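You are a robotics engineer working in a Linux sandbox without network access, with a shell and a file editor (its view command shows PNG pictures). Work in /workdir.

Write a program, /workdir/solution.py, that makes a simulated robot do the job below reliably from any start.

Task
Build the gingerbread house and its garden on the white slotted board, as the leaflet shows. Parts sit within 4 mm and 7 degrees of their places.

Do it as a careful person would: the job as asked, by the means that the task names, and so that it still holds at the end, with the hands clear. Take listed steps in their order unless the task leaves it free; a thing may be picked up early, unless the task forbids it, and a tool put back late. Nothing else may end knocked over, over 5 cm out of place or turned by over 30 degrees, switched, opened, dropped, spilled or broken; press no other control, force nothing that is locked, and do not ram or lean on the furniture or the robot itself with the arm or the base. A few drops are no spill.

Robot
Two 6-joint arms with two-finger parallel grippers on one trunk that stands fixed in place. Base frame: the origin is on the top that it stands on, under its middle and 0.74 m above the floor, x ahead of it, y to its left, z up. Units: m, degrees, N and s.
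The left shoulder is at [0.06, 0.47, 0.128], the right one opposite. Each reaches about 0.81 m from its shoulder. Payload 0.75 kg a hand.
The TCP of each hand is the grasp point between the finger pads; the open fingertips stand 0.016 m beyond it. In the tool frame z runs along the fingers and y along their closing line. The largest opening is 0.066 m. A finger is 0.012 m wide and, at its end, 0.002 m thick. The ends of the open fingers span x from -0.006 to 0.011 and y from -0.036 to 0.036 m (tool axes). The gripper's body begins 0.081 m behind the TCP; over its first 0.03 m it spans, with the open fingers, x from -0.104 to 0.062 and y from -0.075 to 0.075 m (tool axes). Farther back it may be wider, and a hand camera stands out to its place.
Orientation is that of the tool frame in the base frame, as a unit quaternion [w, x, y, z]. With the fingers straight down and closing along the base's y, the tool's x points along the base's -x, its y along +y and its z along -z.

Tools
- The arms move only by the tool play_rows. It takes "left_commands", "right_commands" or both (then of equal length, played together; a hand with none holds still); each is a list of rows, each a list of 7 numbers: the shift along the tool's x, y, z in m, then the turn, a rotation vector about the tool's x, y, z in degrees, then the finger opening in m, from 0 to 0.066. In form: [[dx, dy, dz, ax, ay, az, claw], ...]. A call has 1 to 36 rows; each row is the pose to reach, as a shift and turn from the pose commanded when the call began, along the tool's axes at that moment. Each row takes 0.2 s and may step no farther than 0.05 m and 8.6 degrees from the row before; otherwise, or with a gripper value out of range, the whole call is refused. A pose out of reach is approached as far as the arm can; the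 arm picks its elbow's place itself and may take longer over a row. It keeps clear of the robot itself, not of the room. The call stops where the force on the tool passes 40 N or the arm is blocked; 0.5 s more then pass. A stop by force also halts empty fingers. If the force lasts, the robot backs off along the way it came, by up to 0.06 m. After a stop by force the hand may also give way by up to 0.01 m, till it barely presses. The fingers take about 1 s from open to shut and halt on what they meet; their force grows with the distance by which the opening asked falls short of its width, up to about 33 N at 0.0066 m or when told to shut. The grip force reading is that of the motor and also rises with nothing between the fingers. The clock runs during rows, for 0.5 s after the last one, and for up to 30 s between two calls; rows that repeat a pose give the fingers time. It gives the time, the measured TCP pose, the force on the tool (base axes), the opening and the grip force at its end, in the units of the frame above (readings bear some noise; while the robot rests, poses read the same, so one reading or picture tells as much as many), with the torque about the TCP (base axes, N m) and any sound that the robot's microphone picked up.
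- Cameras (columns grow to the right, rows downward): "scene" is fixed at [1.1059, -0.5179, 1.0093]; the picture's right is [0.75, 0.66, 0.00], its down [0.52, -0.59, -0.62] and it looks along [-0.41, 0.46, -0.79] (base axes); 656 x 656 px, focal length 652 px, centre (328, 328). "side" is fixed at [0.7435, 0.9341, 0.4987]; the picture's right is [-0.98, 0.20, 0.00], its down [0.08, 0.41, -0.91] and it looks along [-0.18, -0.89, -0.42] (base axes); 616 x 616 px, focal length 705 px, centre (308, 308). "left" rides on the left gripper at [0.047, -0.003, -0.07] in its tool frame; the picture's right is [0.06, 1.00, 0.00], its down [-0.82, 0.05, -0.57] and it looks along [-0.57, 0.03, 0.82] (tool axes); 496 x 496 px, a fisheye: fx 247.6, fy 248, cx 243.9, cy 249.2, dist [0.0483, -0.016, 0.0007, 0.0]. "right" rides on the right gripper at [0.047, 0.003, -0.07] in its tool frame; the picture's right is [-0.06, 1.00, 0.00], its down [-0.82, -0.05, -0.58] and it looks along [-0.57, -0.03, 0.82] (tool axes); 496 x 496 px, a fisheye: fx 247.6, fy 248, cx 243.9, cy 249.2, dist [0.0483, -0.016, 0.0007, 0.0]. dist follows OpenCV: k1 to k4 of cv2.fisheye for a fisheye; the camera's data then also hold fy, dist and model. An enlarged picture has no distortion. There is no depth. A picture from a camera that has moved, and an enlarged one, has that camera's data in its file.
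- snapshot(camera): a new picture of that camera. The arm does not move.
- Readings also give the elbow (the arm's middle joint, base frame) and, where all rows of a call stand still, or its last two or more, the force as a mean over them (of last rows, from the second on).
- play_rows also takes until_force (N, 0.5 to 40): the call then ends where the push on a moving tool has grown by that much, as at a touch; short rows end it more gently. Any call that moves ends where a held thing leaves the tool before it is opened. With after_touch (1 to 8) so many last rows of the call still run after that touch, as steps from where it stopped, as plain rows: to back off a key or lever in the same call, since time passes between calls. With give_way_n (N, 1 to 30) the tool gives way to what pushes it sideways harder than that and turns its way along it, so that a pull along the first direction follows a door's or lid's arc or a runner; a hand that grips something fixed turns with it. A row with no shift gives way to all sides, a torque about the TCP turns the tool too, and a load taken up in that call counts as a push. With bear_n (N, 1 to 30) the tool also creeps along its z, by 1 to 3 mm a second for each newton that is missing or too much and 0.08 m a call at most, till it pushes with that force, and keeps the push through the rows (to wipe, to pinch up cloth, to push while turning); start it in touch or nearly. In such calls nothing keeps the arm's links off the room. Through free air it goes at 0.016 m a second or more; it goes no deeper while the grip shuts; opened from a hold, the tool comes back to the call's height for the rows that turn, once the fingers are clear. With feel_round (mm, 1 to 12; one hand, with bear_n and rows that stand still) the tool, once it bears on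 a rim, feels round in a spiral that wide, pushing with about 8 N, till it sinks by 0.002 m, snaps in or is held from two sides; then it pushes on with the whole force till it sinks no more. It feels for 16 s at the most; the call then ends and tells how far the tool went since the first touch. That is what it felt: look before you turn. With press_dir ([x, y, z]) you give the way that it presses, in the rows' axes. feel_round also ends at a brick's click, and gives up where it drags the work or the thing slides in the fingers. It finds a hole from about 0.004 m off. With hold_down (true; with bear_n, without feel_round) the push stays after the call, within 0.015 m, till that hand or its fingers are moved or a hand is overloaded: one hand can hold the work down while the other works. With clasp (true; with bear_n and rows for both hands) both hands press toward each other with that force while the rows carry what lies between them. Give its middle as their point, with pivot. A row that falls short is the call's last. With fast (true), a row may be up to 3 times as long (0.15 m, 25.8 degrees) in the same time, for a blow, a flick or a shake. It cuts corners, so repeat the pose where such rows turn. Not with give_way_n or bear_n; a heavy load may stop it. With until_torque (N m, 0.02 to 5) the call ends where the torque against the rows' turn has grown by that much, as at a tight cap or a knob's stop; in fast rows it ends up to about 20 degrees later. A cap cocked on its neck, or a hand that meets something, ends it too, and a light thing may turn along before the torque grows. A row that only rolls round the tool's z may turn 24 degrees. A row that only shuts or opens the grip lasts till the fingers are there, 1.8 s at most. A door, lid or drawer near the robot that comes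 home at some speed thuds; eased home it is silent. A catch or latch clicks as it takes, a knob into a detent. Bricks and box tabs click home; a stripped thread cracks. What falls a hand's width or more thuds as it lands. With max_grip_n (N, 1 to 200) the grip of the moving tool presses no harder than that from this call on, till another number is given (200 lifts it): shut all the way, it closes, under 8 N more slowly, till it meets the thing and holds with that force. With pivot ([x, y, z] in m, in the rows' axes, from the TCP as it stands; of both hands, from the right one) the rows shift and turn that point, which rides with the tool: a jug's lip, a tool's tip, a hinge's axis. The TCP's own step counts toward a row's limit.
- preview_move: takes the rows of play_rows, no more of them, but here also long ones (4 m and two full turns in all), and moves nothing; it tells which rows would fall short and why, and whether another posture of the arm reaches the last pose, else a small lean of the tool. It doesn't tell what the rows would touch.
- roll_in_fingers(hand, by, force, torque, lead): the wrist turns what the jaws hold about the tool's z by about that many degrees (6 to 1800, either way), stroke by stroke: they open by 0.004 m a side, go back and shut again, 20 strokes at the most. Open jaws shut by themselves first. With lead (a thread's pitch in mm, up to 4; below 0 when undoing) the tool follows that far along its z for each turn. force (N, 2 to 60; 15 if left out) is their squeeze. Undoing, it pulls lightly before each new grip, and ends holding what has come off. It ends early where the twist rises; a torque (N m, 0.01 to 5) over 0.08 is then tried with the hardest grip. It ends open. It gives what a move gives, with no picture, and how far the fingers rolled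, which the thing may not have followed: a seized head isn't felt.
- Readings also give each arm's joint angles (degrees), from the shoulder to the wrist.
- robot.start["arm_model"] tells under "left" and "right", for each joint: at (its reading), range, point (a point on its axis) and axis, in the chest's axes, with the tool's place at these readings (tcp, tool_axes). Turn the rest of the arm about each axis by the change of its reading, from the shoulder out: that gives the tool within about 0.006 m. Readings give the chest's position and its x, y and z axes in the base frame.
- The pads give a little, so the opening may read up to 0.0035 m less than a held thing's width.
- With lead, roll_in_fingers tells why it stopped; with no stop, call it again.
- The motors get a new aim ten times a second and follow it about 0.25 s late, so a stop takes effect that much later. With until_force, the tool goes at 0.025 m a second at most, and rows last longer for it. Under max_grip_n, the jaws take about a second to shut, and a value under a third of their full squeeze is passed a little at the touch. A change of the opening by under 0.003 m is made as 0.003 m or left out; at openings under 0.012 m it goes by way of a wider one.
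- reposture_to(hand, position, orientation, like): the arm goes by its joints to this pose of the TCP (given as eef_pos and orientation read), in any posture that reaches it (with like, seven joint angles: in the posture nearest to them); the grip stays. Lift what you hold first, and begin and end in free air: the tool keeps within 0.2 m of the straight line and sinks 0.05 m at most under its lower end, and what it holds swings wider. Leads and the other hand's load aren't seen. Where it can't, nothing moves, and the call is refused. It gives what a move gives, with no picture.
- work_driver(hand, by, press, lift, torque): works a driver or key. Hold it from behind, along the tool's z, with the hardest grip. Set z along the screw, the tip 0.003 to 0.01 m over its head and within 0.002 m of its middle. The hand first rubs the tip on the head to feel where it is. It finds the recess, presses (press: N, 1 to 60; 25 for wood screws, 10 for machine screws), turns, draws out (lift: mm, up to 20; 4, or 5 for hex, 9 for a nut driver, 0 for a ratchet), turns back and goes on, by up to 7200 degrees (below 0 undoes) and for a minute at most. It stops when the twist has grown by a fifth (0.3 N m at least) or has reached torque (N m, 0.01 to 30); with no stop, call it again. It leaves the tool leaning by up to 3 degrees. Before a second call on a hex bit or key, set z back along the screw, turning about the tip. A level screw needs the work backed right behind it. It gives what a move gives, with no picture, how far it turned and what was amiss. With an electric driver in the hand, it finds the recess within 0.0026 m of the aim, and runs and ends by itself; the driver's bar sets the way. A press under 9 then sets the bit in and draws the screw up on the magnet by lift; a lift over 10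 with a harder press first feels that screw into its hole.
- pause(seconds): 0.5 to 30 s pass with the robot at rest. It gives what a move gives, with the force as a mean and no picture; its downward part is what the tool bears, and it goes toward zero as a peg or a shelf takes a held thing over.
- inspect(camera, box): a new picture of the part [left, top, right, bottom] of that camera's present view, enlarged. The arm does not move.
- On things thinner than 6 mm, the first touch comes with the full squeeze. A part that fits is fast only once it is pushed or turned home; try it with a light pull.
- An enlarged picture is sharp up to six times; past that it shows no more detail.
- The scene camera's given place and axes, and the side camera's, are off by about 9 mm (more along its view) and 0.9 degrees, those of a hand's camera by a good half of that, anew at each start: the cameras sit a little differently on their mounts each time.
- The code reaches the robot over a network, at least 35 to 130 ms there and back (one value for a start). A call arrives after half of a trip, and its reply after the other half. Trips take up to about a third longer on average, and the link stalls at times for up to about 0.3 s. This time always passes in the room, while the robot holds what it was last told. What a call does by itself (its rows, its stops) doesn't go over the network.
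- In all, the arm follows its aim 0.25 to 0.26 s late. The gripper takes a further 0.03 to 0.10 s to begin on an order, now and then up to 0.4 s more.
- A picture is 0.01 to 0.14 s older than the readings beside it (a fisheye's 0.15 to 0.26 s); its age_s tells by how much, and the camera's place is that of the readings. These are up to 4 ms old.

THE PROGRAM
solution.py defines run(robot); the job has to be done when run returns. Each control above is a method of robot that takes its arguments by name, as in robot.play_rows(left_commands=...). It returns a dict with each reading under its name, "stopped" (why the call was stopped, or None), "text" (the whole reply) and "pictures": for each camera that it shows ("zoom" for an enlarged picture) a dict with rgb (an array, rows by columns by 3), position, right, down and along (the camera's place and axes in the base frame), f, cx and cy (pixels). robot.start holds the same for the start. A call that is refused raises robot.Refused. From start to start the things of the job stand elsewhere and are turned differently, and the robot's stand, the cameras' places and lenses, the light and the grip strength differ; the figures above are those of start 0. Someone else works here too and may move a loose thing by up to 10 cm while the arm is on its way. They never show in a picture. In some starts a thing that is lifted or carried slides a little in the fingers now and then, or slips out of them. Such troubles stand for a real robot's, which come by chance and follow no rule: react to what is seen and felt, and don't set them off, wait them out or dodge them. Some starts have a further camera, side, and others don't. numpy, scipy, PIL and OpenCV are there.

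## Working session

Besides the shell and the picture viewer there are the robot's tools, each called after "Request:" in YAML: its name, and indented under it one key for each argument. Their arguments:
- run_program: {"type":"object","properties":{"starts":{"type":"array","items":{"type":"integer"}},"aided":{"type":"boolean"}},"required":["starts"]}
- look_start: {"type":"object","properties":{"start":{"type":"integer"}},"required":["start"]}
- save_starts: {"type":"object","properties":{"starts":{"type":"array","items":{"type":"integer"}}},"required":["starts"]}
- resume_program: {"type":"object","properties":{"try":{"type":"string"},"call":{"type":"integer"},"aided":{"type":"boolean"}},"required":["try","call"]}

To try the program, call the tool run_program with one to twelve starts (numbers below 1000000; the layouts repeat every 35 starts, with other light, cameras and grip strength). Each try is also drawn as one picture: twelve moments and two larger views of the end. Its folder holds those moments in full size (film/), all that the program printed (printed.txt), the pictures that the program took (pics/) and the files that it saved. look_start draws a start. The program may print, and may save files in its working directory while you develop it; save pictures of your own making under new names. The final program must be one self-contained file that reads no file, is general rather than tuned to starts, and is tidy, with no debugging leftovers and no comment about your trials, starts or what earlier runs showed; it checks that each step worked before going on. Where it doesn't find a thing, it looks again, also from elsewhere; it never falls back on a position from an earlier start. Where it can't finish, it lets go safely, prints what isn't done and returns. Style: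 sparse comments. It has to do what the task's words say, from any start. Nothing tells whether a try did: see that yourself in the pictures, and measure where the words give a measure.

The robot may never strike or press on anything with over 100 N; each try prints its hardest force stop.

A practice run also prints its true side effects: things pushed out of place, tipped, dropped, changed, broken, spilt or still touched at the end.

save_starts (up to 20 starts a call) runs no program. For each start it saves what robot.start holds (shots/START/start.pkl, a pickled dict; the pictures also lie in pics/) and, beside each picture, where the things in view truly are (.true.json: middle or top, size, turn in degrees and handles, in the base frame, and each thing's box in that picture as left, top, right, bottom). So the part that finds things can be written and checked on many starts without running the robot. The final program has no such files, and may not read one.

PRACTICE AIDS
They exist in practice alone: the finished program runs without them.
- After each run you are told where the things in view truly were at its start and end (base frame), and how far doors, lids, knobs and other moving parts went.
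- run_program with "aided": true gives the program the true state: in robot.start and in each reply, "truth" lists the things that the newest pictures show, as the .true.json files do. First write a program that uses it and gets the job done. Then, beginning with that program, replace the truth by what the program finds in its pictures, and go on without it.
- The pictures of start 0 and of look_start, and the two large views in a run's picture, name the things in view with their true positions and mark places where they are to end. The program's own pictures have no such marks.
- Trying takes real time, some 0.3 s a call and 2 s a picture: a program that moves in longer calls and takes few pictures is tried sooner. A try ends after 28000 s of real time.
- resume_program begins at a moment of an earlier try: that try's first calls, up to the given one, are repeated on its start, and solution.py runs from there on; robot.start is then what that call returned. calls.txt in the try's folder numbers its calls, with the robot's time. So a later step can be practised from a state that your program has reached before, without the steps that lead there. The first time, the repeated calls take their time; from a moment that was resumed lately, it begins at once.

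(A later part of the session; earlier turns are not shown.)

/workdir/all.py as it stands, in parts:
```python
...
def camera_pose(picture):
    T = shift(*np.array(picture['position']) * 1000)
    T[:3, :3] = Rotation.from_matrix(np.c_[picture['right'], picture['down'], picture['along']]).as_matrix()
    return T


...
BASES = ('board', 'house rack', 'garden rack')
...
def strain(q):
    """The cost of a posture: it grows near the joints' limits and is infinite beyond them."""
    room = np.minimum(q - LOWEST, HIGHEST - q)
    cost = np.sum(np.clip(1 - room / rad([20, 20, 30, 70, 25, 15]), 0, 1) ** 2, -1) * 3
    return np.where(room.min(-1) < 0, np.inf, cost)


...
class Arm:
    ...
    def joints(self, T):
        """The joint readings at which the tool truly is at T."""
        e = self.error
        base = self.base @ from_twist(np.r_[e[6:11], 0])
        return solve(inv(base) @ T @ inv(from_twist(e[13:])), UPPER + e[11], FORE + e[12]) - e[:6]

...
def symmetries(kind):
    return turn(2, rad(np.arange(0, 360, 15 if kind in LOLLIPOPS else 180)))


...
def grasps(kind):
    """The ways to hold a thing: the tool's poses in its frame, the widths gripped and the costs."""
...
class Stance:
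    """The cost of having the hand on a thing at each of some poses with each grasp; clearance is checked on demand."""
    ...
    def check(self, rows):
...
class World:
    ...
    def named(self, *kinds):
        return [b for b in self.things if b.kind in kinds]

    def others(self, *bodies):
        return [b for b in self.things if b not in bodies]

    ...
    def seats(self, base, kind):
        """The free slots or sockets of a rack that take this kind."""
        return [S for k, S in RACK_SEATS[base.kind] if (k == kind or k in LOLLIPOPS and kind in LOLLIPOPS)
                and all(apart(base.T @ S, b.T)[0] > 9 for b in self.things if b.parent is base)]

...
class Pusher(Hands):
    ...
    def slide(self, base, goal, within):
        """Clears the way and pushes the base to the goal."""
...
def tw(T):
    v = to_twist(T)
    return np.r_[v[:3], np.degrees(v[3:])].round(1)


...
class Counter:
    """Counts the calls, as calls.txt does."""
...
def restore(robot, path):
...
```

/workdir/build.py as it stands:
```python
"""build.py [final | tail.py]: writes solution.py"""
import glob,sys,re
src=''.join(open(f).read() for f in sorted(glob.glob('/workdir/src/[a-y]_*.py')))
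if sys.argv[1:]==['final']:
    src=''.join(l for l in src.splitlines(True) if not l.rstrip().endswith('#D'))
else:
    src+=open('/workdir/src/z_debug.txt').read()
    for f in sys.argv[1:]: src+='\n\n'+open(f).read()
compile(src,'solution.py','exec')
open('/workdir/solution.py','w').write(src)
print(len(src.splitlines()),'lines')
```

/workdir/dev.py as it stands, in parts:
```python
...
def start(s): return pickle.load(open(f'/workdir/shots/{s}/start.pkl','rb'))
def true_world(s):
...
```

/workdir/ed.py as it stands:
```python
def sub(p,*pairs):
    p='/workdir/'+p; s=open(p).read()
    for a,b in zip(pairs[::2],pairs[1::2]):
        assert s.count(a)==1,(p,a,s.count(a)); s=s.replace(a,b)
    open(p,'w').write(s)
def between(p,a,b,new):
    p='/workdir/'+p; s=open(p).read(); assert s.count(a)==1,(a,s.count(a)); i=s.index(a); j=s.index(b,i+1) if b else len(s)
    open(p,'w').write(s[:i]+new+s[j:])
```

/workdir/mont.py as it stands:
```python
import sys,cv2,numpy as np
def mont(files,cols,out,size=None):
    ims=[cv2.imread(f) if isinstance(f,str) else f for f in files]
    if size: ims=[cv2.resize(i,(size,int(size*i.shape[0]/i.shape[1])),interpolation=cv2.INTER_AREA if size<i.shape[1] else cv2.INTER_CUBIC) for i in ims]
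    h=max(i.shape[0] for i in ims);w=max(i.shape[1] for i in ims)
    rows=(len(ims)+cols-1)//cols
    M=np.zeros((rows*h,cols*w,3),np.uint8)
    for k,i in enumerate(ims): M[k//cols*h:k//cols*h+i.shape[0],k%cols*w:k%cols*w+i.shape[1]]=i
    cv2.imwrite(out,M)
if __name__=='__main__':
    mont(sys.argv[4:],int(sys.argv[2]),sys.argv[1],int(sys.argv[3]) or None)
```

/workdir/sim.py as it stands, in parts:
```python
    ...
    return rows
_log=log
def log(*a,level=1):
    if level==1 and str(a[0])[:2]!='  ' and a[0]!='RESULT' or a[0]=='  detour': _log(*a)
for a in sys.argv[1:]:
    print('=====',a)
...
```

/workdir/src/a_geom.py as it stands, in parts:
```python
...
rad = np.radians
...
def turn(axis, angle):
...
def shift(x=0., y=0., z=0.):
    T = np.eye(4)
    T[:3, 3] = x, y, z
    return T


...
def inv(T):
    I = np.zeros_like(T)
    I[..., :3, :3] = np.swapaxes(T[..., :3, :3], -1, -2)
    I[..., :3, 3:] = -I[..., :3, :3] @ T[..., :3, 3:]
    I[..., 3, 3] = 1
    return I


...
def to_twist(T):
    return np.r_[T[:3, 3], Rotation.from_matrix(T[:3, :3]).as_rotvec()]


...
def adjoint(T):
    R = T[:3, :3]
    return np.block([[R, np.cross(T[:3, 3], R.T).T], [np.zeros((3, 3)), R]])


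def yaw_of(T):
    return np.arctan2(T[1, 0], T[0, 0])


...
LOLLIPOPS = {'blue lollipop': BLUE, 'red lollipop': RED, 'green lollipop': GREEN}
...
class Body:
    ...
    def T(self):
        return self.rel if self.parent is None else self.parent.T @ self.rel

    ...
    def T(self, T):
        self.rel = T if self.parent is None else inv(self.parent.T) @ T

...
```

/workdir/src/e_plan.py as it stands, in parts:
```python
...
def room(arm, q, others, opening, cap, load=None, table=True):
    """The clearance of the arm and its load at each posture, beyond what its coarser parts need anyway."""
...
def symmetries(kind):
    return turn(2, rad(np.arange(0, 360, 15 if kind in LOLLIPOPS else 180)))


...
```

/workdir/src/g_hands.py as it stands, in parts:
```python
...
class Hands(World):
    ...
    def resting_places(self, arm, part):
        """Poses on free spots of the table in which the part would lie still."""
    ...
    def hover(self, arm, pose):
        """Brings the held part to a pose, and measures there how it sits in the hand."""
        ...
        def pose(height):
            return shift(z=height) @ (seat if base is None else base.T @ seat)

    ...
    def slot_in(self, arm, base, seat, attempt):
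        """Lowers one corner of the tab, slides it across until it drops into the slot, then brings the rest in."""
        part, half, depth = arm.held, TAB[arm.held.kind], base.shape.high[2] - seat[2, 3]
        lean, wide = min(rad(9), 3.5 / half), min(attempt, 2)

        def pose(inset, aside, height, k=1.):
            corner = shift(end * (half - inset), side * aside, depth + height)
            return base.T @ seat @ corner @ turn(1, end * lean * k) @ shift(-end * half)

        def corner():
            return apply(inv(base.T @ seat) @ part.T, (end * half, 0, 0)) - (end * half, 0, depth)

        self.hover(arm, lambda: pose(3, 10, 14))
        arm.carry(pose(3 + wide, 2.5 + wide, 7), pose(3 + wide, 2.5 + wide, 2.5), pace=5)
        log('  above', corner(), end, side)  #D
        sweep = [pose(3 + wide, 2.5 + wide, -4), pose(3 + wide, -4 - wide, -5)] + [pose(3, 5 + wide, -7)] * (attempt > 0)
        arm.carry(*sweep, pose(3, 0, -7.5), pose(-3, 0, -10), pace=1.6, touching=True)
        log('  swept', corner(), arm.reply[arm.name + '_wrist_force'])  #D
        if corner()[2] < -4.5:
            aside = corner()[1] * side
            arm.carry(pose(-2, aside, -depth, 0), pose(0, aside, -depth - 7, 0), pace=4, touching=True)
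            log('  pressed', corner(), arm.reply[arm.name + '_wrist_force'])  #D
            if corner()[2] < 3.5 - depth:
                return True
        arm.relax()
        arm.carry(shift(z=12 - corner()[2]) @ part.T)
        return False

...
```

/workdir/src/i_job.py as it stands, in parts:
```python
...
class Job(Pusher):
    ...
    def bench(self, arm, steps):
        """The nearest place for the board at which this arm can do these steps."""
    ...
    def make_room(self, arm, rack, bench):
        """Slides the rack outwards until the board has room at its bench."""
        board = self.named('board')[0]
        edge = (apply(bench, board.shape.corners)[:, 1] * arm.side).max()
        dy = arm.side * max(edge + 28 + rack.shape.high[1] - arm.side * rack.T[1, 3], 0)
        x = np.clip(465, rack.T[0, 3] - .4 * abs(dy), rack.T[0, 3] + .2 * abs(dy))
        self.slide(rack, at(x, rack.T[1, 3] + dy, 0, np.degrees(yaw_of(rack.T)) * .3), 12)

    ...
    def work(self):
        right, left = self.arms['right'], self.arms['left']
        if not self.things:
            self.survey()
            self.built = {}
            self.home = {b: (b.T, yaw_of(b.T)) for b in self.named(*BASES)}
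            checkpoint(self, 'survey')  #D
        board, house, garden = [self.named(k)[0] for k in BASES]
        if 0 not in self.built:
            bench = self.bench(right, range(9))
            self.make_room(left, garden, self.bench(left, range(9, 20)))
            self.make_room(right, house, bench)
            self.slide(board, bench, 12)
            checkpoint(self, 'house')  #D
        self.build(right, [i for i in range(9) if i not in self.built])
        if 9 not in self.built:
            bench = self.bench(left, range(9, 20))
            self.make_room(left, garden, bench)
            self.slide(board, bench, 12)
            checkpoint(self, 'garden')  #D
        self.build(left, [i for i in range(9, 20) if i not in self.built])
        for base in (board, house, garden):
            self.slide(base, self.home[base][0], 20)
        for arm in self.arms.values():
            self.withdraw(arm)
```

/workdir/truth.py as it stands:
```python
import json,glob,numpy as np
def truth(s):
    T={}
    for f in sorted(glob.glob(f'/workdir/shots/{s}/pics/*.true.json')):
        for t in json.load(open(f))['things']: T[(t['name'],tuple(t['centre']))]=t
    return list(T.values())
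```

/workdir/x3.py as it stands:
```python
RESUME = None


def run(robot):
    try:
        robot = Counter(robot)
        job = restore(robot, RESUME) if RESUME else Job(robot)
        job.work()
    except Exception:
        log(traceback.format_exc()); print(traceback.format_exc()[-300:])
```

```bash
cd /workdir && python - <<'E'
from ed import *
sub('src/g_hands.py','''        self.hover(arm, lambda: pose(3, 10, 14))
''','''        ways, outward = [], np.sign(((base.T @ seat)[:3, 3] - arm.base[:3, 3]) @ (base.T @ seat)[:3, :3])
        for end, side in itertools.product((1, -1), repeat=2):
            q = arm.joints(np.array([pose(3, 10, 14), pose(3, 5, -5), pose(3, -5, -5)]) @ inv(part.rel))
            free = room(arm, q[:1], self.others(part), arm.width, 8, part)[0]
            cost = strain(q).max() + ((8 - free) / 3) ** 2 - .2 * end * outward[0] + .1 * side * outward[1]
            ways.append((cost, end, side))
        ways = [way for way in sorted(ways) if way[0] <= min(ways)[0] + 4]
        _, end, side = ways[attempt % len(ways)]
        self.hover(arm, lambda: pose(3, 10, 14))
''')
sub('src/i_job.py','''            bench = self.bench(right, range(9))
            self.make_room(left, garden, self.bench(left, range(9, 20)))
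            self.make_room(right, house, bench)
            self.slide(board, bench, 12)
''','''            self.benches = {right: self.bench(right, range(9)), left: self.bench(left, range(9, 20))}
            self.make_room(left, garden, self.benches[left])
            self.make_room(right, house, self.benches[right])
            self.slide(board, self.benches[right], 12)
''','''            bench = self.bench(left, range(9, 20))
            self.make_room(left, garden, bench)
            self.slide(board, bench, 12)
''','''            self.slide(board, self.benches[left], 12)
''')
sub('src/e_plan.py','''turn(2, rad(np.arange(0, 360, 15 if kind in LOLLIPOPS else 180)))''','''turn(2, rad(np.arange(0, 360, 20 if kind in LOLLIPOPS else 180)))''')
sub('sim.py','''_log=log
def log(*a,level=1):
    if level==1 and str(a[0])[:2]!='  ' and a[0]!='RESULT' or a[0]=='  detour': _log(*a)
''','''import dev
_log=dev.log
def _flog(*a,level=1):
    if level==1 and str(a[0])[:2]!='  ' and a[0]!='RESULT' or a[0]=='  detour': _log(*a)
dev.log=_flog
''')
E
timeout 550 python sim.py 5 2>&1 | cut -c1-230
```

```text
===== 5
   2  bench right 3.41 [ 435.5 -170.     0.     0.     0.    90. ]
   8  bench left 3.98 [462.5 190.    0.    0.    0.   90. ]
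   8  FETCH red lollipop 1.73 [ 0.  0. 51.] tilt 30.00
   9  FETCH green lollipop 2.46 [ 0.  0. 51.] tilt 70.00
   9  PUSH garden rack [520. 330.   0.   0.   0.   0.] to [465. 473.   0.   0.   0.   0.] 1.34 ('left', array([  44., -120.]), array([  22.9,  -27.6, -174. ]), array([-54.91, 143.04]))
   9  PUSH house rack [ 507.9 -268.2    0.     0.     0.     5.2] to [ 465.  -473.     0.     0.     0.     1.6] 3.14 ('right', array([ 40.5, 140. ]), array([ 25.9,   2.4, -91. ]), array([ -35.63, -206.17]))
   9  PUSH board [530.  40.   0.   0.   0.  90.] to [ 435.5 -170.     0.     0.     0.    90. ] 0.94 ('left', array([135., -60.]), array([-22.9, -27.6, 174. ]), array([ -46.83, -105.19]))
   9  PUSH board [483.2 -65.2   0.    0.    0.   90. ] to [ 435.5 -170.     0.     0.     0.    90. ] 1.35 ('left', array([135., -60.]), array([-44.9, -26.5, 167.4]), array([ -46.8 , -105.21]))
  10  FETCH wall 0.00 [ 0.  0. 51.] tilt 0.00
  10  FETCH wall 0.02 [ 0.  0. 51.] tilt 0.00
  10  FETCH gable 0.02 [ 0.  0. 52.] tilt 0.00
  10  FETCH gable 0.02 [ 0.  0. 52.] tilt 0.00
  11  FETCH door 3.70 [ 0.   1.5 38. ] tilt 18.00
  12  FETCH roof 2.41 [ 0. -0. 15.] tilt 20.00
  12  FETCH roof 1.00 [ 0.  0. 15.] tilt 0.00
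  13  FETCH ridge 1.58 [18.  0. 36.] tilt 0.00
  13  FETCH chimney 0.12 [ 0.  0. 21.] tilt 0.00
  13  PUSH board [ 436.5 -170.4    0.     0.     0.    90. ] to [462.5 190.    0.    0.    0.   90. ] 0.70 ('right', array([-135.,   10.]), array([  0., -15.,   0.]), array([  9.33, 180.45]))
  13  PUSH board [448.6   9.8   0.    0.    0.   88.8] to [462.5 190.    0.    0.    0.   90. ] 2.13 ('right', array([-135.,   10.]), array([-68.9,  -0. , 166.3]), array([ 22.55, 179.34]))
  14  FETCH notched tree 0.28 [ 0.   0.  42.5] tilt 0.00
  15  FETCH pointed tree 2.64 [-18.   0.  36.] tilt 10.00
  15  FETCH snowman 0.04 [ 0.  0. 48.] tilt 0.00
  15  FETCH man 1.01 [ 6.   0.  45.2] tilt 20.00
  16  FETCH blue lollipop 0.26 [ 0.  0. 51.] tilt 0.00
  17  FETCH red lollipop 6.43 [ 0.  0. 51.] tilt 0.00
  19  FETCH green lollipop 2.76 [ 0.  0. 51.] tilt 0.00
  22  FETCH fence 3.87 [12.  0. 32.] tilt 20.00
  24  FETCH fence 5.48 [-6.  0. 37.] tilt 20.00
  25  FETCH fence 0.14 [ 0.  0. 27.] tilt 10.00
  25  FETCH fence 0.03 [ 0.  0. 27.] tilt 0.00
  25  PUSH board [467.1 189.4   0.    0.    0.   90.6] to [530.  40.   0.   0.   0.  90.] 1.97 ('left', array([135.,  50.]), array([-46.6,  -0. , 173.9]), array([  59.57, -150.79]))
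  26  PUSH house rack [ 469.6 -473.9    0.     0.     0.     4.1] to [ 507.9 -268.2    0.     0.     0.     5.2] 1.68 ('right', array([ -40.5, -140. ]), array([ 11.8, -11.8, -89.4]), array([ 39.5 , 205.41]))
  26  PUSH garden rack [466.5 473.6   0.    0.    0.   -0.7] to [520. 330.   0.   0.   0.   0.] 1.23 ('left', array([-44., 120.]), array([-23.5,  -0. , 178.5]), array([  53.17, -143.67]))
rows [3170] [5, 7, 4]
```

```bash
cd /workdir && python build.py x3.py
```

```text
1910 lines
```

Request:
run_program:
  starts: [5,2]

```text
start 5: the program ran to its end; ended at 87 s after 32 calls; force stops 0; side effects: none; picture: runs/015_start5/film.png
truly, at the start (base frame, m): slotted house board middle [0.53, 0.04, 0.01], turned 90.0 degrees; gingerbread wall middle [0.476, -0.359, 0.041], turned 95.0 degrees; gingerbread wall middle [0.401, -0.189, 0.041], turned 95.0 degrees; gingerbread gable middle [0.463, -0.217, 0.056], turned 95.0 degrees; gingerbread gable middle [0.413, -0.332, 0.056], turned 95.0 degrees; chocolate door biscuit middle [0.536, -0.378, 0.034], turned 95.0 degrees; gingerbread roof middle [0.647, -0.414, 0.023], turned 71.0 degrees; gingerbread roof middle [0.593, -0.187, 0.026], turned 95.0 degrees; gingerbread ridge middle [0.52, -0.202, 0.026], turned 95.0 degrees; gingerbread chimney middle [0.599, -0.284, 0.031], turned 32.0 degrees; notched tree biscuit middle [0.44, 0.275, 0.047], turned 90.0 degrees; pointed tree biscuit middle [0.44, 0.385, 0.047], turned 90.0 degrees; gingerbread man middle [0.548, 0.33, 0.038], turned 90.0 degrees; snowman biscuit middle [0.548, 0.41, 0.037], turned 90.0 degrees; gingerbread fence middle [0.602, 0.248, 0.027], turned 90.0 degrees; gingerbread fence middle [0.602, 0.33, 0.027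], turned 90.0 degrees
truly, at the end (base frame, m): slotted house board middle [0.53, 0.04, 0.01], turned 90.0 degrees; gingerbread wall middle [0.476, -0.359, 0.041], turned 95.0 degrees; gingerbread wall middle [0.401, -0.189, 0.041], turned 95.0 degrees; gingerbread gable middle [0.463, -0.217, 0.056], turned 95.0 degrees; gingerbread gable middle [0.413, -0.332, 0.056], turned 95.0 degrees; chocolate door biscuit middle [0.536, -0.378, 0.034], turned 95.0 degrees; gingerbread roof middle [0.647, -0.414, 0.023], turned 71.0 degrees; gingerbread roof middle [0.593, -0.187, 0.026], turned 95.0 degrees; gingerbread ridge middle [0.52, -0.202, 0.026], turned 95.0 degrees; gingerbread chimney middle [0.599, -0.284, 0.031], turned 32.0 degrees; notched tree biscuit middle [0.44, 0.275, 0.047], turned 90.0 degrees; pointed tree biscuit middle [0.44, 0.385, 0.047], turned 90.0 degrees; gingerbread man middle [0.548, 0.33, 0.038], turned 90.0 degrees; snowman biscuit middle [0.548, 0.41, 0.037], turned 90.0 degrees; gingerbread fence middle [0.602, 0.248, 0.027], turned 90.0 degrees; gingerbread fence middle [0.602, 0.33, 0.027], turned 90.0 degrees
^^^^^^^^^^^^^^^^^^^^^^^^^^^^^^^^^^^^^^^^^^^^^^^^^^^^^
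  File "solution.py", line 1419, in fetch
    self.pick(arm, part, tool, width)
    ~~~~~~~~~^^^^^^^^^^^^^^^^^^^^^^^^
  File "solution.py", line 1430, in pick
    raise Missing(part)
<run_path>.Missing: <<run_path>.Body object at 0x7f2bab9a2350>

start 2: the program ran to its end; ended at 76 s after 29 calls; force stops 0; side effects: none; picture: runs/015_start2/film.png
truly, at the start (base frame, m): slotted house board middle [0.48, -0.029, 0.01], turned 94.0 degrees; gingerbread wall middle [0.478, -0.421, 0.041], turned 92.0 degrees; gingerbread wall middle [0.411, -0.248, 0.041], turned 92.0 degrees; gingerbread gable middle [0.472, -0.278, 0.056], turned 92.0 degrees; gingerbread gable middle [0.417, -0.39, 0.056], turned 92.0 degrees; chocolate door biscuit middle [0.537, -0.442, 0.034], turned 92.0 degrees; gingerbread roof middle [0.637, -0.465, 0.026], turned -75.0 degrees; gingerbread roof middle [0.627, -0.221, 0.026], turned 3.0 degrees; gingerbread ridge middle [0.53, -0.266, 0.026], turned 92.0 degrees; gingerbread chimney middle [0.533, -0.36, 0.031], turned 51.0 degrees; notched tree biscuit middle [0.44, 0.225, 0.047], turned 90.0 degrees; pointed tree biscuit middle [0.44, 0.335, 0.047], turned 90.0 degrees; gingerbread man middle [0.548, 0.28, 0.038], turned 90.0 degrees; snowman biscuit middle [0.548, 0.36, 0.037], turned 90.0 degrees; gingerbread fence middle [0.602, 0.198, 0.027], turned 90.0 degrees; gingerbread fence middle [0.602, 0.28, 0.027], turned 90.0 degrees
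truly, at the end (base frame, m): slotted house board middle [0.48, -0.029, 0.01], turned 94.0 degrees; gingerbread wall middle [0.478, -0.421, 0.041], turned 92.0 degrees; gingerbread wall middle [0.411, -0.248, 0.041], turned 92.0 degrees; gingerbread gable middle [0.472, -0.278, 0.056], turned 92.0 degrees; gingerbread gable middle [0.417, -0.39, 0.056], turned 92.0 degrees; chocolate door biscuit middle [0.537, -0.442, 0.034], turned 92.0 degrees; gingerbread roof middle [0.637, -0.465, 0.026], turned -75.0 degrees; gingerbread roof middle [0.627, -0.221, 0.026], turned 3.0 degrees; gingerbread ridge middle [0.53, -0.266, 0.026], turned 92.0 degrees; gingerbread chimney middle [0.533, -0.36, 0.031], turned 51.0 degrees; notched tree biscuit middle [0.44, 0.225, 0.047], turned 90.0 degrees; pointed tree biscuit middle [0.44, 0.335, 0.047], turned 90.0 degrees; gingerbread man middle [0.548, 0.28, 0.038], turned 90.0 degrees; snowman biscuit middle [0.548, 0.36, 0.037], turned 90.0 degrees; gingerbread fence middle [0.602, 0.198, 0.027], turned 90.0 degrees; gingerbread fence middle [0.602, 0.28, 0.027], turned 90.0 degrees
, part.kind))))
                           ~~~~~~~~~~^^^^^^^^^^^^^^^^^^^^^^^^^^^^^^^^^^^^^^^^^^^^^^^^^^^^^^^^
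  File "solution.py", line 1417, in fetch
    raise Interrupted('the %s cannot be brought to its place' % part.kind)
<run_path>.Interrupted: the blue lollipop cannot be brought to its place
```

```bash
cd /workdir && cat show.py; for s in 5 2; do echo == $s; grep -v '^ *[0-9]* ##' runs/015_start$s/log.txt | grep -v follow | cut -c1-220 | head -70; done
```

```text
# show.py RUN size N[:view] ... : overlays of recorded fits
from dev import *
ims=[]; size=int(sys.argv[2])
for a in sys.argv[3:]:
    raw=a.endswith('r'); a=a.rstrip('r'); run=sys.argv[1]
    if '/' in a: run,a=a.split('/')
    V,B,A,d=rec(run,int(a.split(':')[0]))
    for v in (V if ':' not in a else [V[int(a.split(':')[1])]]):
        im=draw(v,[] if raw else B+[],B+(A if not v.shade else []),sp=5); cv2.putText(im,a,(8,40),0,1.3,(0,255,255),3); ims.append(im)
mont(ims,min(len(ims),1980//size),'v/a.png',size)
== 5
   5 #   route [0] 2.00
   9  calibrate right 0.56 [ 53.64   1.94 -63.46] [np.float64(32.834091436095676), np.float64(-32.80019532131731)]
  11  calibrate right 0.64 [ 52.63   2.91 -63.38] [np.float64(6.966706925413214), np.float64(-7.645389631731407)]
  15 #   route [0] 2.00
  19  calibrate left 0.55 [ 46.18   1.23 -69.38] [np.float64(33.050408584062936), np.float64(-33.22695392172139)]
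  21  calibrate left 0.59 [ 46.21   0.62 -69.47] [np.float64(8.475914782140428), np.float64(-8.094315790152393)]
  23  base garden rack 0.75 [476.5 312.1   0.    0.    0.    1.9]
  25  base house rack 0.80 [ 480.9 -285.3    0.     0.     0.     6.6]
  26  base board 0.82 [495.9  20.3   0.    0.    0.   91.7]
  26    observe s share 0.81 841 | house rack 0.63/147 [ 4.5 -1.1  0.   0.   0.   0.4] | board 0.85/288 [ 2.8 -0.9  0.   0.   0.   0.4] | camera 0.00/0 [-3.2 -2.2 -5.8  0.1  0.2 -0.7] rec 1
  32    observe ssss share 0.89 4588 | camera 0.00/0 [ 1.3  6.5  3.7  0.3 -0.1  0.1] rec 2
  33  base leaflet 0.87 [258.1  34.2   0.    0.    0.   -1.6]
  33 #   route [0] 2.00
  39    observe h share 0.81 544 | tool 0.00/0 [ 32.8 -33.6 -10.3   4.3  -1.2  -2. ] rec 3
  39 #   route [0] 2.00
  43    observe h share 0.80 704 | tool 0.00/0 [ -0.9 -11.9   2.2  -0.6   0.4  -0.2] rec 4
  44 #     blue lollipop 0.10 -0.59 80 [453.73 237.77  36.63] 4.11
  44 #     blue lollipop 0.11 -0.59 82 [450.91 312.    35.89] 3.04
  44 #     blue lollipop 0.11 -0.59 79 [447.69 387.06  34.92] 1.33
  47 #     blue lollipop 0.69 0.55 81 [603.05 194.38   7.74] 82.49
  47 #     blue lollipop 0.76 0.54 82 [603.53 194.17   7.2 ] 81.10
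  47 #     blue lollipop 0.66 0.55 80 [603.1  194.55   7.67] 82.96
  47  find blue lollipop 1.26 [586.6 169.2   2.5 -36.9  75.8  49.3]
  48 #     red lollipop 0.11 -0.60 80 [453.74 237.8   36.68] 4.21
  48 #     red lollipop 0.12 -0.60 81 [450.92 312.04  35.93] 3.10
  48 #     red lollipop 0.11 -0.60 79 [447.65 387.12  34.88] 1.29
  51 #     red lollipop 0.83 0.48 112 [343.57 286.08   6.92] 80.06
  51 #     red lollipop 0.82 0.48 111 [343.55 286.08   6.92] 79.96
  51 #     red lollipop 0.58 0.27 110 [341.65 285.38  19.38] 116.55
  51  find red lollipop 1.31 [364.1 308.    1.6  89.7  22.9 -93. ]
  51 #     green lollipop 0.14 -0.59 81 [453.66 237.55  36.76] 3.66
  51 #     green lollipop 0.11 -0.59 82 [450.89 312.    35.89] 3.01
  51 #     green lollipop 0.12 -0.59 80 [447.88 386.93  35.13] 1.49
  55 #     green lollipop 0.81 0.83 102 [361.46 198.93   7.85] 84.29
  55 #     green lollipop 0.81 0.84 102 [361.46 198.91   7.86] 84.28
  55 #     green lollipop 0.85 0.84 101 [361.28 198.93   7.76] 84.02
  55  find green lollipop 1.35 [374.  171.4   4.6 -83.5  45.7  84.9]
  55    seek [] rec 5
  55 #   route [0] 2.00
  63    observe h share 0.78 621 | tool 0.00/0 [ 27.2 -10.7  -9.6   2.3   1.4  -1.2] rec 6
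  63 #   route [0] 2.00
  67    observe h share 0.66 670 | tool 0.00/0 [ 7.4 -0.9 -1.2 -1.5  1.2  0.9] rec 7
  71 #     roof 0.73 0.51 292 [ 629.57 -426.31   24.41] 9.71
  71 #     roof 0.51 0.48 252 [ 628.31 -425.03   18.3 ] 4.18
  71 #     roof 0.41 0.40 219 [ 630.79 -423.96   11.59] 2.26
  71  find roof 1.23 [ 629.6 -424.3   12.9    8.3   -6.3   73.2]
  74 #     roof 0.90 0.30 260 [ 568.46 -202.22   28.41] 0.07
  75 #     roof 0.90 0.30 260 [ 568.46 -202.22   28.41] 0.07
  75 #     roof 0.90 0.30 260 [ 568.46 -202.22   28.41] 0.08
  75  find roof 1.20 [ 568.5 -202.2   16.7    0.    -0.1  -83. ]
  77 #     chimney 0.42 0.51 137 [ 577.82 -298.57   31.87] 5.20
  77 #     chimney 0.64 0.47 149 [ 577.05 -299.44   32.4 ] 1.15
  77 #     chimney 0.59 0.46 152 [ 577.17 -299.71   33.16] 1.05
  77  find chimney 1.11 [ 577.4 -299.3   15.9    1.5    0.2 -147.9]
  78    seek [] rec 8
  78  CHECKPOINT survey call 28
  82  bench right 3.36 [ 425.  -190.     0.     0.     0.    92.1]
  89  bench left 3.92 [425.  190.    0.    0.    0.   92.1]
  89 #   route [0] 2.00
 106  FETCH red lollipop 2.33 [ 0.  0. 51.] tilt 70.00
 106 #   route [1] 2.00
 113    observe h share 0.25 296 | tool 0.00/0 [ 2.6 -4.   0.1  0.2 -0.   0. ] | red lollipop 0.07/77 [ 0.2  0.3  0.9 -1.2  0.4  0. ] rec 9
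 113  Traceback (most recent call last):
  File "solution.py", line 1908, in run
    job.work()
    ~~~~~~~~^^
  File "solution.py", line 1805, in work
    self.make_room(left, garden, self.benches[left])
    ~~~~~~~~~~~~~~^^^^^^^^^^^^^^^^^^^^^^^^^^^^^^^^^^
  File "solution.py", line 1781, in make_room
== 2
   4 #   route [0] 2.00
   7  calibrate right 0.50 [ 55.13   2.96 -67.65] [np.float64(32.70157921213925), np.float64(-32.71061515388034)]
  10  calibrate right 0.29 [ 54.89   4.72 -67.56] [np.float64(6.570063574814746), np.float64(-7.6892965177025605)]
  13 #   route [0] 2.00
  17  calibrate left 0.48 [ 45.77  -2.46 -68.02] [np.float64(32.96708388753265), np.float64(-32.94934990315644)]
  19  calibrate left 0.36 [ 45.85  -4.02 -67.94] [np.float64(8.200833468055208), np.float64(-7.083534238572298)]
  21  base garden rack 0.53 [503.9 336.1   0.    0.    0.   -1. ]
  23  base house rack 0.87 [ 499.8 -310.1    0.     0.     0.     1.5]
  24  base board 0.85 [469.4  -4.4   0.    0.    0.   92.7]
  24    observe s share 0.78 823 | garden rack 0.53/92 [ 13.5 -33.9   0.    0.    0.    0.8] | house rack 0.58/130 [4.6 1.9 0.  0.  0.  0.2] | board 0.83/283 [-1.1 -3.4  0.   0.   0.   0.5] | camera 0.00/0 [ -0.9 -21.4  
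  31    observe ssss share 0.90 4513 | camera 0.00/0 [ 0.4  1.7  1.1  0.1 -0.   0. ] rec 2
  32  base leaflet 0.76 [305.3   3.8   0.    0.    0.    2.3]
  32 #   route [0] 2.00
  37    observe h share 0.90 569 | tool 0.00/0 [ 9.9 23.1 -5.8 -0.7  0.4  0.7] rec 3
  37 #   route [0] 2.00
  41    observe h share 0.82 505 | tool 0.00/0 [ 2.8  5.1 -2.7  1.   0.2  0.1] rec 4
  42 #     blue lollipop 0.13 -0.57 90 [488.32 228.27  34.91] 3.03
  42 #     blue lollipop 0.14 -0.55 87 [490.03 303.24  34.83] 2.86
  42 #     blue lollipop 0.15 -0.59 85 [491.43 378.91  38.01] 1.10
  46 #     blue lollipop 0.83 0.41 103 [392.74 180.13  14.08] 100.87
  46 #     blue lollipop 0.83 0.40 103 [392.77 180.13  14.12] 101.01
  46 #     blue lollipop 0.82 0.40 103 [392.62 180.06  14.05] 101.21
  46  find blue lollipop 1.24 [419.  194.7  19.8 121.1  21.4 -96.1]
  46 #     red lollipop 0.13 -0.58 90 [488.31 228.28  34.93] 3.08
  46 #     red lollipop 0.14 -0.55 87 [489.99 303.2   34.72] 2.89
  46 #     red lollipop 0.16 -0.59 85 [491.39 378.88  38.12] 1.20
  49 #     red lollipop 0.75 0.44 123 [455.67 165.26   7.61] 80.05
  49 #     red lollipop 0.76 0.44 124 [455.67 165.25   7.61] 80.11
  49 #     red lollipop 0.75 0.44 123 [455.67 165.25   7.62] 80.14
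  49  find red lollipop 1.21 [ 480.6  182.2    2.4   97.3   30.1 -115.8]
  49 #     green lollipop 0.11 -0.55 94 [489.99 228.12  36.04] 1.41
  49 #     green lollipop 0.12 -0.54 87 [490.11 303.37  34.95] 2.88
  49 #     green lollipop 0.17 -0.58 85 [491.55 379.33  37.74] 1.50
  51 #     green lollipop 0.81 0.65 80 [635.04 345.73  13.76] 99.30
  51 #     green lollipop 0.69 0.55 59 [635.88 381.62   6.11] 77.87
  51 #     green lollipop 0.71 0.56 82 [638.28 343.91   8.45] 84.00
  51  find green lollipop 1.31 [621.  319.1  18.7 -53.3  88.3  45.2]
  51    seek [] rec 5
  51 #   route [0] 2.00
  61    observe h share 0.89 790 | tool 0.00/0 [-1.2 26.1 -9.3 -1.3 -1.2  5.5] rec 6
  61 #   route [0] 2.00
  64    observe h share 0.75 610 | tool 0.00/0 [ 6.   2.1 -2.7  0.8 -0.1  0.1] rec 7
  67 #     roof 0.81 0.55 305 [ 626.48 -443.96   26.93] 0.31
  68 #     roof 0.77 0.55 256 [ 618.63 -198.74   26.98] 0.30
  68 #     roof 0.75 0.55 250 [ 618.63 -198.73   26.98] 0.27
  68  find roof 1.31 [ 626.5 -443.9   15.2    0.2    0.3  -75.6]
  70 #     roof 0.69 0.52 228 [ 618.45 -198.48   26.49] 0.41
  70 #     roof 0.67 0.53 193 [ 617.61 -197.19   24.34] 0.57
  70 #     roof 0.66 0.53 193 [ 617.64 -197.25   24.42] 0.56
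  70  find roof 1.19 [ 618.5 -198.4   14.8    0.4   -0.2    2. ]
  72 #     chimney 0.57 0.57 123 [ 524.22 -337.52   29.7 ] 4.51
  72 #     chimney 0.48 0.58 123 [ 523.36 -337.07   29.68] 1.97
  72 #     chimney 0.31 0.11 98 [ 606.93 -404.89   26.33] 95.71
  72  find chimney 1.07 [ 525.5 -337.7   13.3    4.9   -2.9 -132.9]
  72    seek [] rec 8
  72  CHECKPOINT survey call 28
  74  bench right 3.74 [ 430.  -150.     0.     0.     0.    93.3]
  83  bench left 3.83 [425.  170.    0.    0.    0.   93.3]
  83 #   route [0] 2.00
 103    detour inf inf
 103  FETCH blue lollipop inf [ 0.  0. 51.] tilt 100.00
 103  Traceback (most recent call last):
  File "solution.py", line 1908, in run
    job.work()
    ~~~~~~~~^^
  File "solution.py", line 1805, in work
    self.make_room(left, garden, self.benches[left])
    ~~~~~~~~~~~~~~^^^^^^^^^^^^^^^^^^^^^^^^^^^^^^^^^^
  File "solution.py", line 1781, in make_room
    self.slide(rack, at(x, rack.T[1, 3] + dy, 0, np.degrees(yaw_of(rack.T)) * .3), 12)
```

```bash
cd /workdir && python show.py 015_start5 660 5:0 5:1 9 015_start2/5:0 015_start2/5:1 015_start2/5:2 && cat > cpinfo.py <<'E'
from dev import *
class Fake:
    class Refused(Exception): pass
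    def __init__(s,n): s.start=start(n)
def cp(p): return restore(Counter(Fake(0)),p if p.endswith('pkl') else glob.glob('/workdir/runs/%s*/cp_%s.pkl'%tuple(p.split(':')))[0])
if __name__=='__main__':
  for p in sys.argv[1:]:
    job=cp(p)
    for b in job.things: print('%-15s'%b.kind,b.centre,'yaw %.1f tilt %.1f'%(np.degrees(yaw_of(b.T)),np.degrees(np.arccos(np.clip(b.T[2,2],-1,1)))),b.parent and b.parent.kind)
    for a in job.arms.values(): print(a.name,np.degrees(a.error[:6]),a.error[6:9],np.degrees(a.error[9:11]),a.error[11:16],np.degrees(a.error[16:]))
E
python cpinfo.py 015_start5:survey 015_start2:survey | grep -v -E 'wall|gable|fence|tree|man|door|ridge'
```

```text
garden rack     [478.85 312.63  13.75] yaw 1.8 tilt 0.0 None
house rack      [ 486.46 -285.43    9.75] yaw 6.9 tilt 0.0 None
board           [497.64  23.97  12.75] yaw 92.1 tilt 0.0 None
leaflet         [178.14  36.4  131.  ] yaw -1.6 tilt 0.0 None
blue lollipop   [603.53 194.17   7.2 ] yaw 80.4 tilt 81.1 None
red lollipop    [343.55 286.08   6.92] yaw -70.9 tilt 80.0 None
green lollipop  [361.28 198.93   7.76] yaw 62.0 tilt 84.0 None
roof            [ 629.57 -426.31   24.41] yaw 73.1 tilt 9.7 None
roof            [ 568.46 -202.22   28.41] yaw -83.0 tilt 0.1 house rack
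chimney         [ 577.05 -299.44   32.4 ] yaw -147.9 tilt 1.1 house rack
right [ 1.51 -0.8   0.63 -3.1   1.44  0.23] [ -7.46 -18.61   0.96] [-0.1   0.02] [-0.06 -0.17  5.76  3.14 -4.65] [-0.79  0.24  0.03]
left [-0.17 -0.48 -0.68 -3.89 -0.56 -1.99] [-36.19  -3.56   0.24] [-0.21  0.06] [-0.48 -4.06  1.38 -5.84  1.05] [-0.04  0.15 -0.02]
garden rack     [515.72 301.79  13.75] yaw -0.4 tilt 0.0 None
house rack      [ 505.67 -308.2     9.75] yaw 2.0 tilt 0.0 None
board           [473.8   -6.57  12.75] yaw 93.3 tilt 0.0 None
leaflet         [225.35   0.58 131.  ] yaw 2.3 tilt 0.0 None
blue lollipop   [392.74 180.13  14.08] yaw -10.9 tilt 100.9 None
red lollipop    [455.67 165.25   7.61] yaw -147.4 tilt 80.1 None
green lollipop  [635.04 345.73  13.76] yaw -117.6 tilt 99.3 None
roof            [ 626.48 -443.96   26.93] yaw -75.6 tilt 0.3 None
roof            [ 618.45 -198.48   26.49] yaw 2.0 tilt 0.4 house rack
chimney         [ 524.22 -337.52   29.7 ] yaw -132.9 tilt 4.5 house rack
right [-0.11 -0.41 -0.18  1.49 -0.68  5.41] [-5.98 13.27  1.17] [ 0.01 -0.02] [ 0.25  0.51  1.75  7.43 -3.11] [0.17 0.07 0.07]
left [ 0.13 -0.54  0.46  0.83  0.15  0.78] [-2.26 15.17  1.55] [-0.02  0.02] [ 0.   -0.54 -0.18  5.92 -1.68] [0.15 0.26 0.01]
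```

View /workdir/v/a.png

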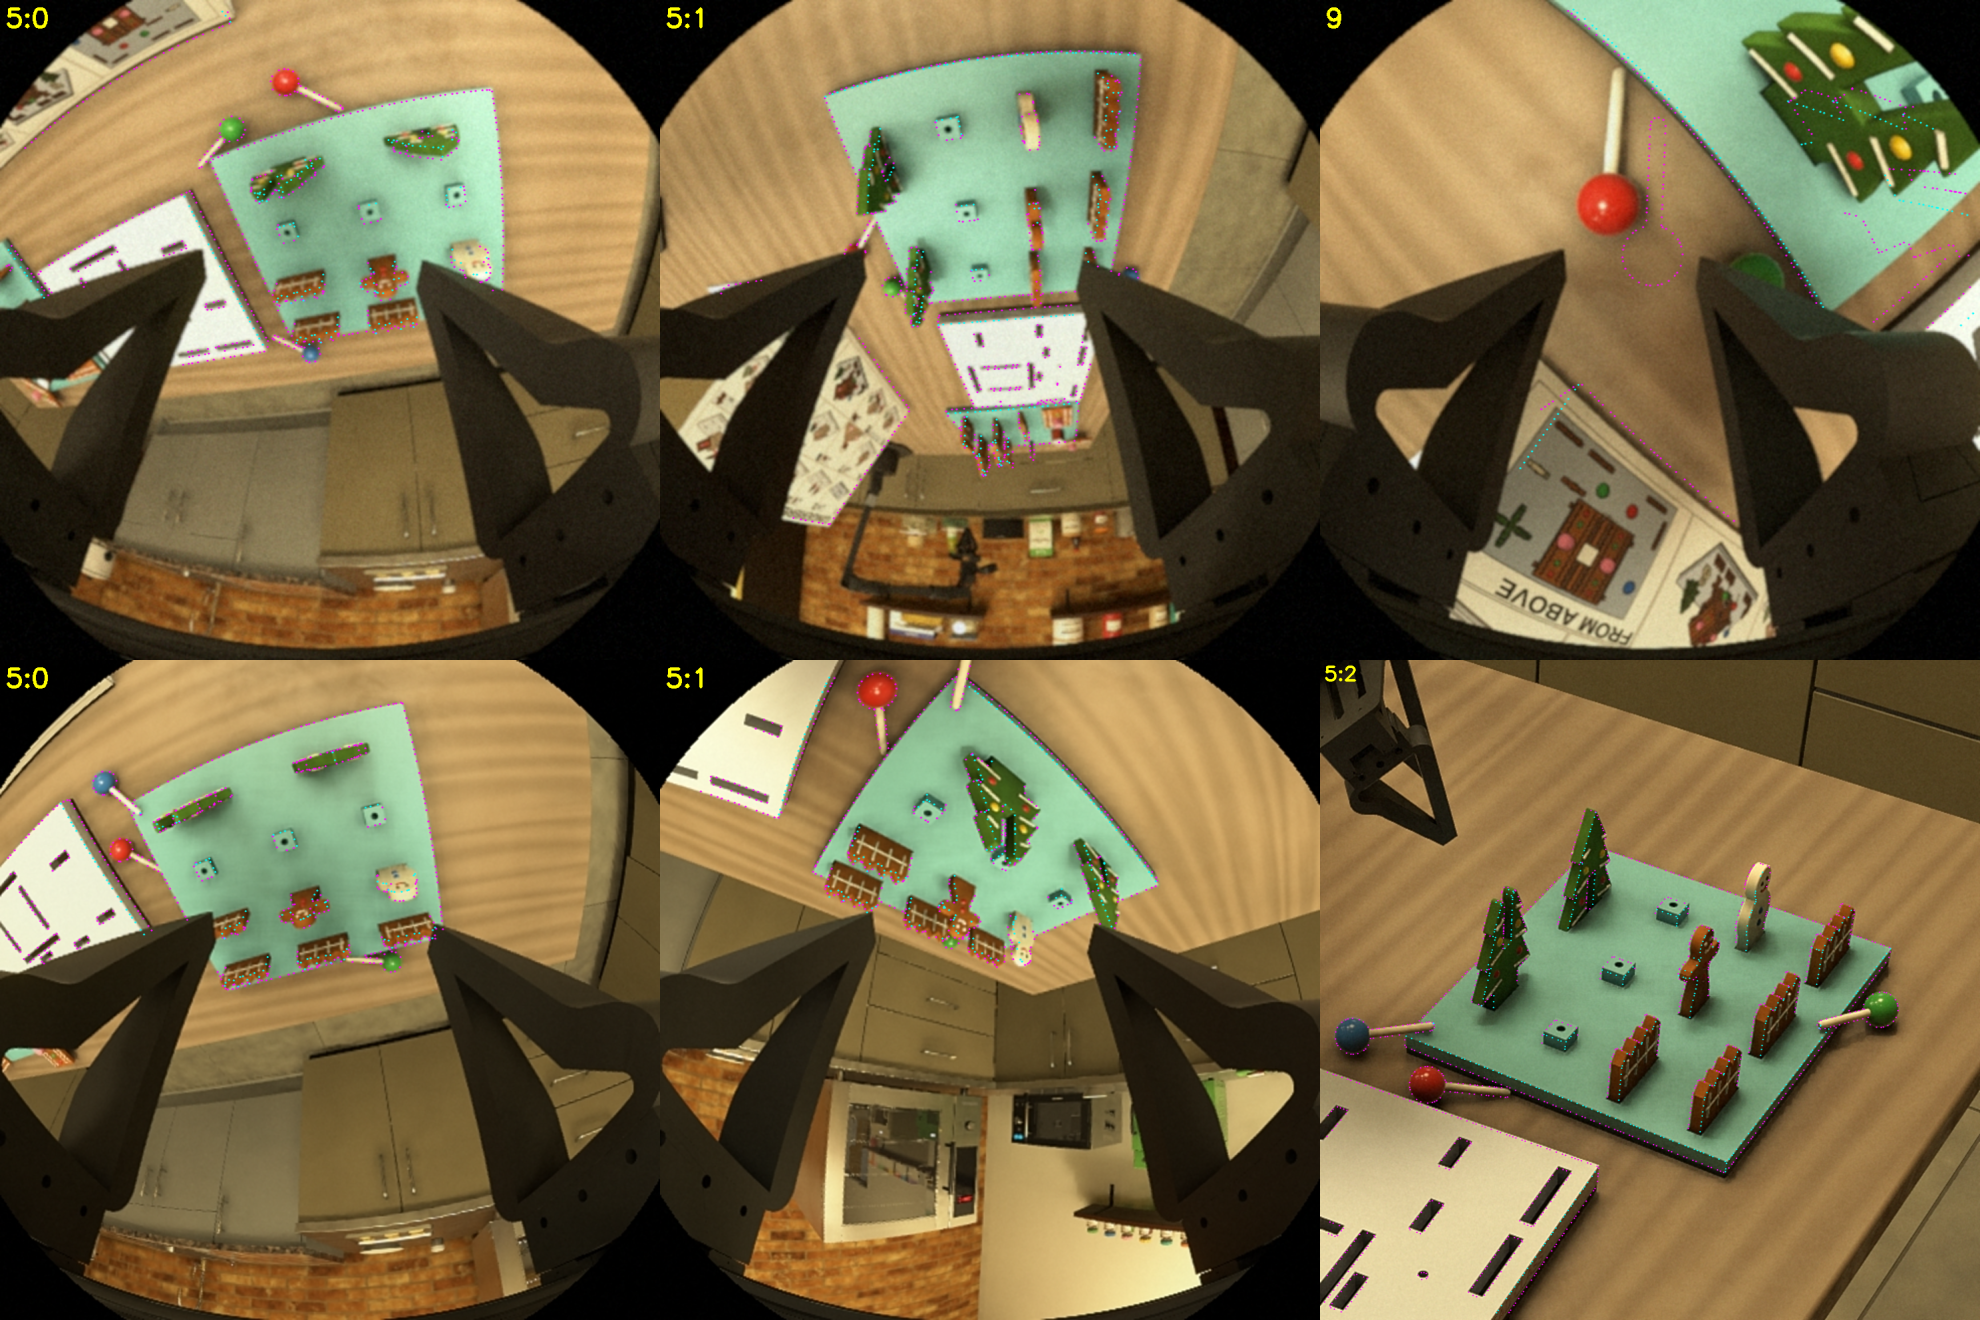

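```bash
cd /workdir && cat > t18.py <<'E'
from cpinfo import *
for s in (5,2):
    job=cp('015_start%d:survey'%s); given=camera_pose(start(s)['pictures']['scene'])
    W=np.diag(1/np.r_[5,5,8,rad([.5,.5,.5])])
    t0=to_twist(inv(given)@job.scene.T); A=adjoint(inv(given))[:,[0,1,5]]
    g=-np.linalg.lstsq(W@A,W@t0)[0]; G=shift(*g[:2])@turn(2,g[2])
    print(s,tw(inv(given)@job.scene.T),tw(inv(given)@G@job.scene.T))
    for b in true_world(s):
        if b.kind in BASES: e=job.named(b.kind)[0]; print('  ',b.kind,tw(inv(b.T)@e.T),tw(inv(b.T)@G@e.T))
arm=job.arms['left']; part=job.named('blue lollipop')[0]; rack=job.named('garden rack')[0]
goals=rack.T@np.array(job.seats(rack,part.kind))
tools, widths, costs = grasps(part.kind); turns, places = symmetries(part.kind), job.resting_places(arm, part)
print(len(places), places[::12,:3,3])
there = Stance(arm, (goals[:, None] @ turns).reshape(-1, 4, 4), tools, widths, job.others(part), 40)
for _ in range(12): there.check(np.flatnonzero(np.isfinite(there.cost.min(1))))
print(there.cost.min(1))
again = Stance(arm, (places[:, None] @ turns).reshape(-1, 4, 4), tools, widths, [], 40)
again.cost[(places[:, None] @ turns @ tools[:, None, None]).reshape(len(tools), -1, 4, 4)[..., 2, 2] > -.62] = np.inf
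print((again.cost + (costs + there.cost.min(1))[:, None]).min(0).reshape(len(places), -1).min(1))
here=Stance(arm, part.T @ turns, tools, widths, job.things, 40)
for _ in range(18): here.check(np.flatnonzero(np.isfinite(here.cost.min(1))))
print(here.cost.min(1))
E
python t18.py
```

```text
5 [-1.8  4.3 -2.1  0.4  0.1 -0.6] [-0.   0.4  1.2  0.4  0.4 -0.3]
   board [-16.   32.4   0.    0.    0.    2.1] [-8.4 25.7  0.   0.   0.   1.7]
   house rack [-23.  -15.2   0.    0.    0.    1.7] [-17.7  -7.9   0.    0.    0.    1.3]
   garden rack [-41.2 -17.4   0.    0.    0.    1.8] [-32.5  -9.6   0.    0.    0.    1.4]
2 [ -0.4 -19.7  20.6  -1.6   0.1  -0.4] [ 0.1  0.7  2.1 -1.6  0.3 -0.3]
   board [22.8  4.6  0.   0.   0.  -0.7] [ -0.  -10.8   0.    0.    0.   -1. ]
   house rack [-8.  23.4  0.   0.   0.  -0.3] [ 7.   0.9  0.   0.   0.  -0.5]
   garden rack [-4.3 21.8  0.   0.   0.  -0.4] [13.9 -0.1  0.   0.   0.  -0.7]
36 [[449.82 520.     2.6 ]
 [349.82 520.     2.6 ]
 [549.82 520.     2.6 ]]
[3.1  1.21 0.48 0.   0.   0.   0.   0.   0.   0.   0.   0.   0.   0.   0.   0.   0.   0.16 0.5  1.   1.58]
[1.04 1.   0.45 0.25 0.25 0.45 0.91 0.62 0.25 0.25 0.44 0.69 0.69 0.68 0.44 0.25 0.44 0.82 1.73 1.14 0.63 0.25 0.25 0.45 2.53 1.57 0.88 0.44 0.25 0.31 0.69 0.44 0.25 0.44 0.69 1.37]
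[2.6  4.16  inf  inf  inf  inf  inf  inf  inf  inf  inf  inf  inf  inf  inf  inf  inf 4.6  4.03 3.34 2.6 ]
```

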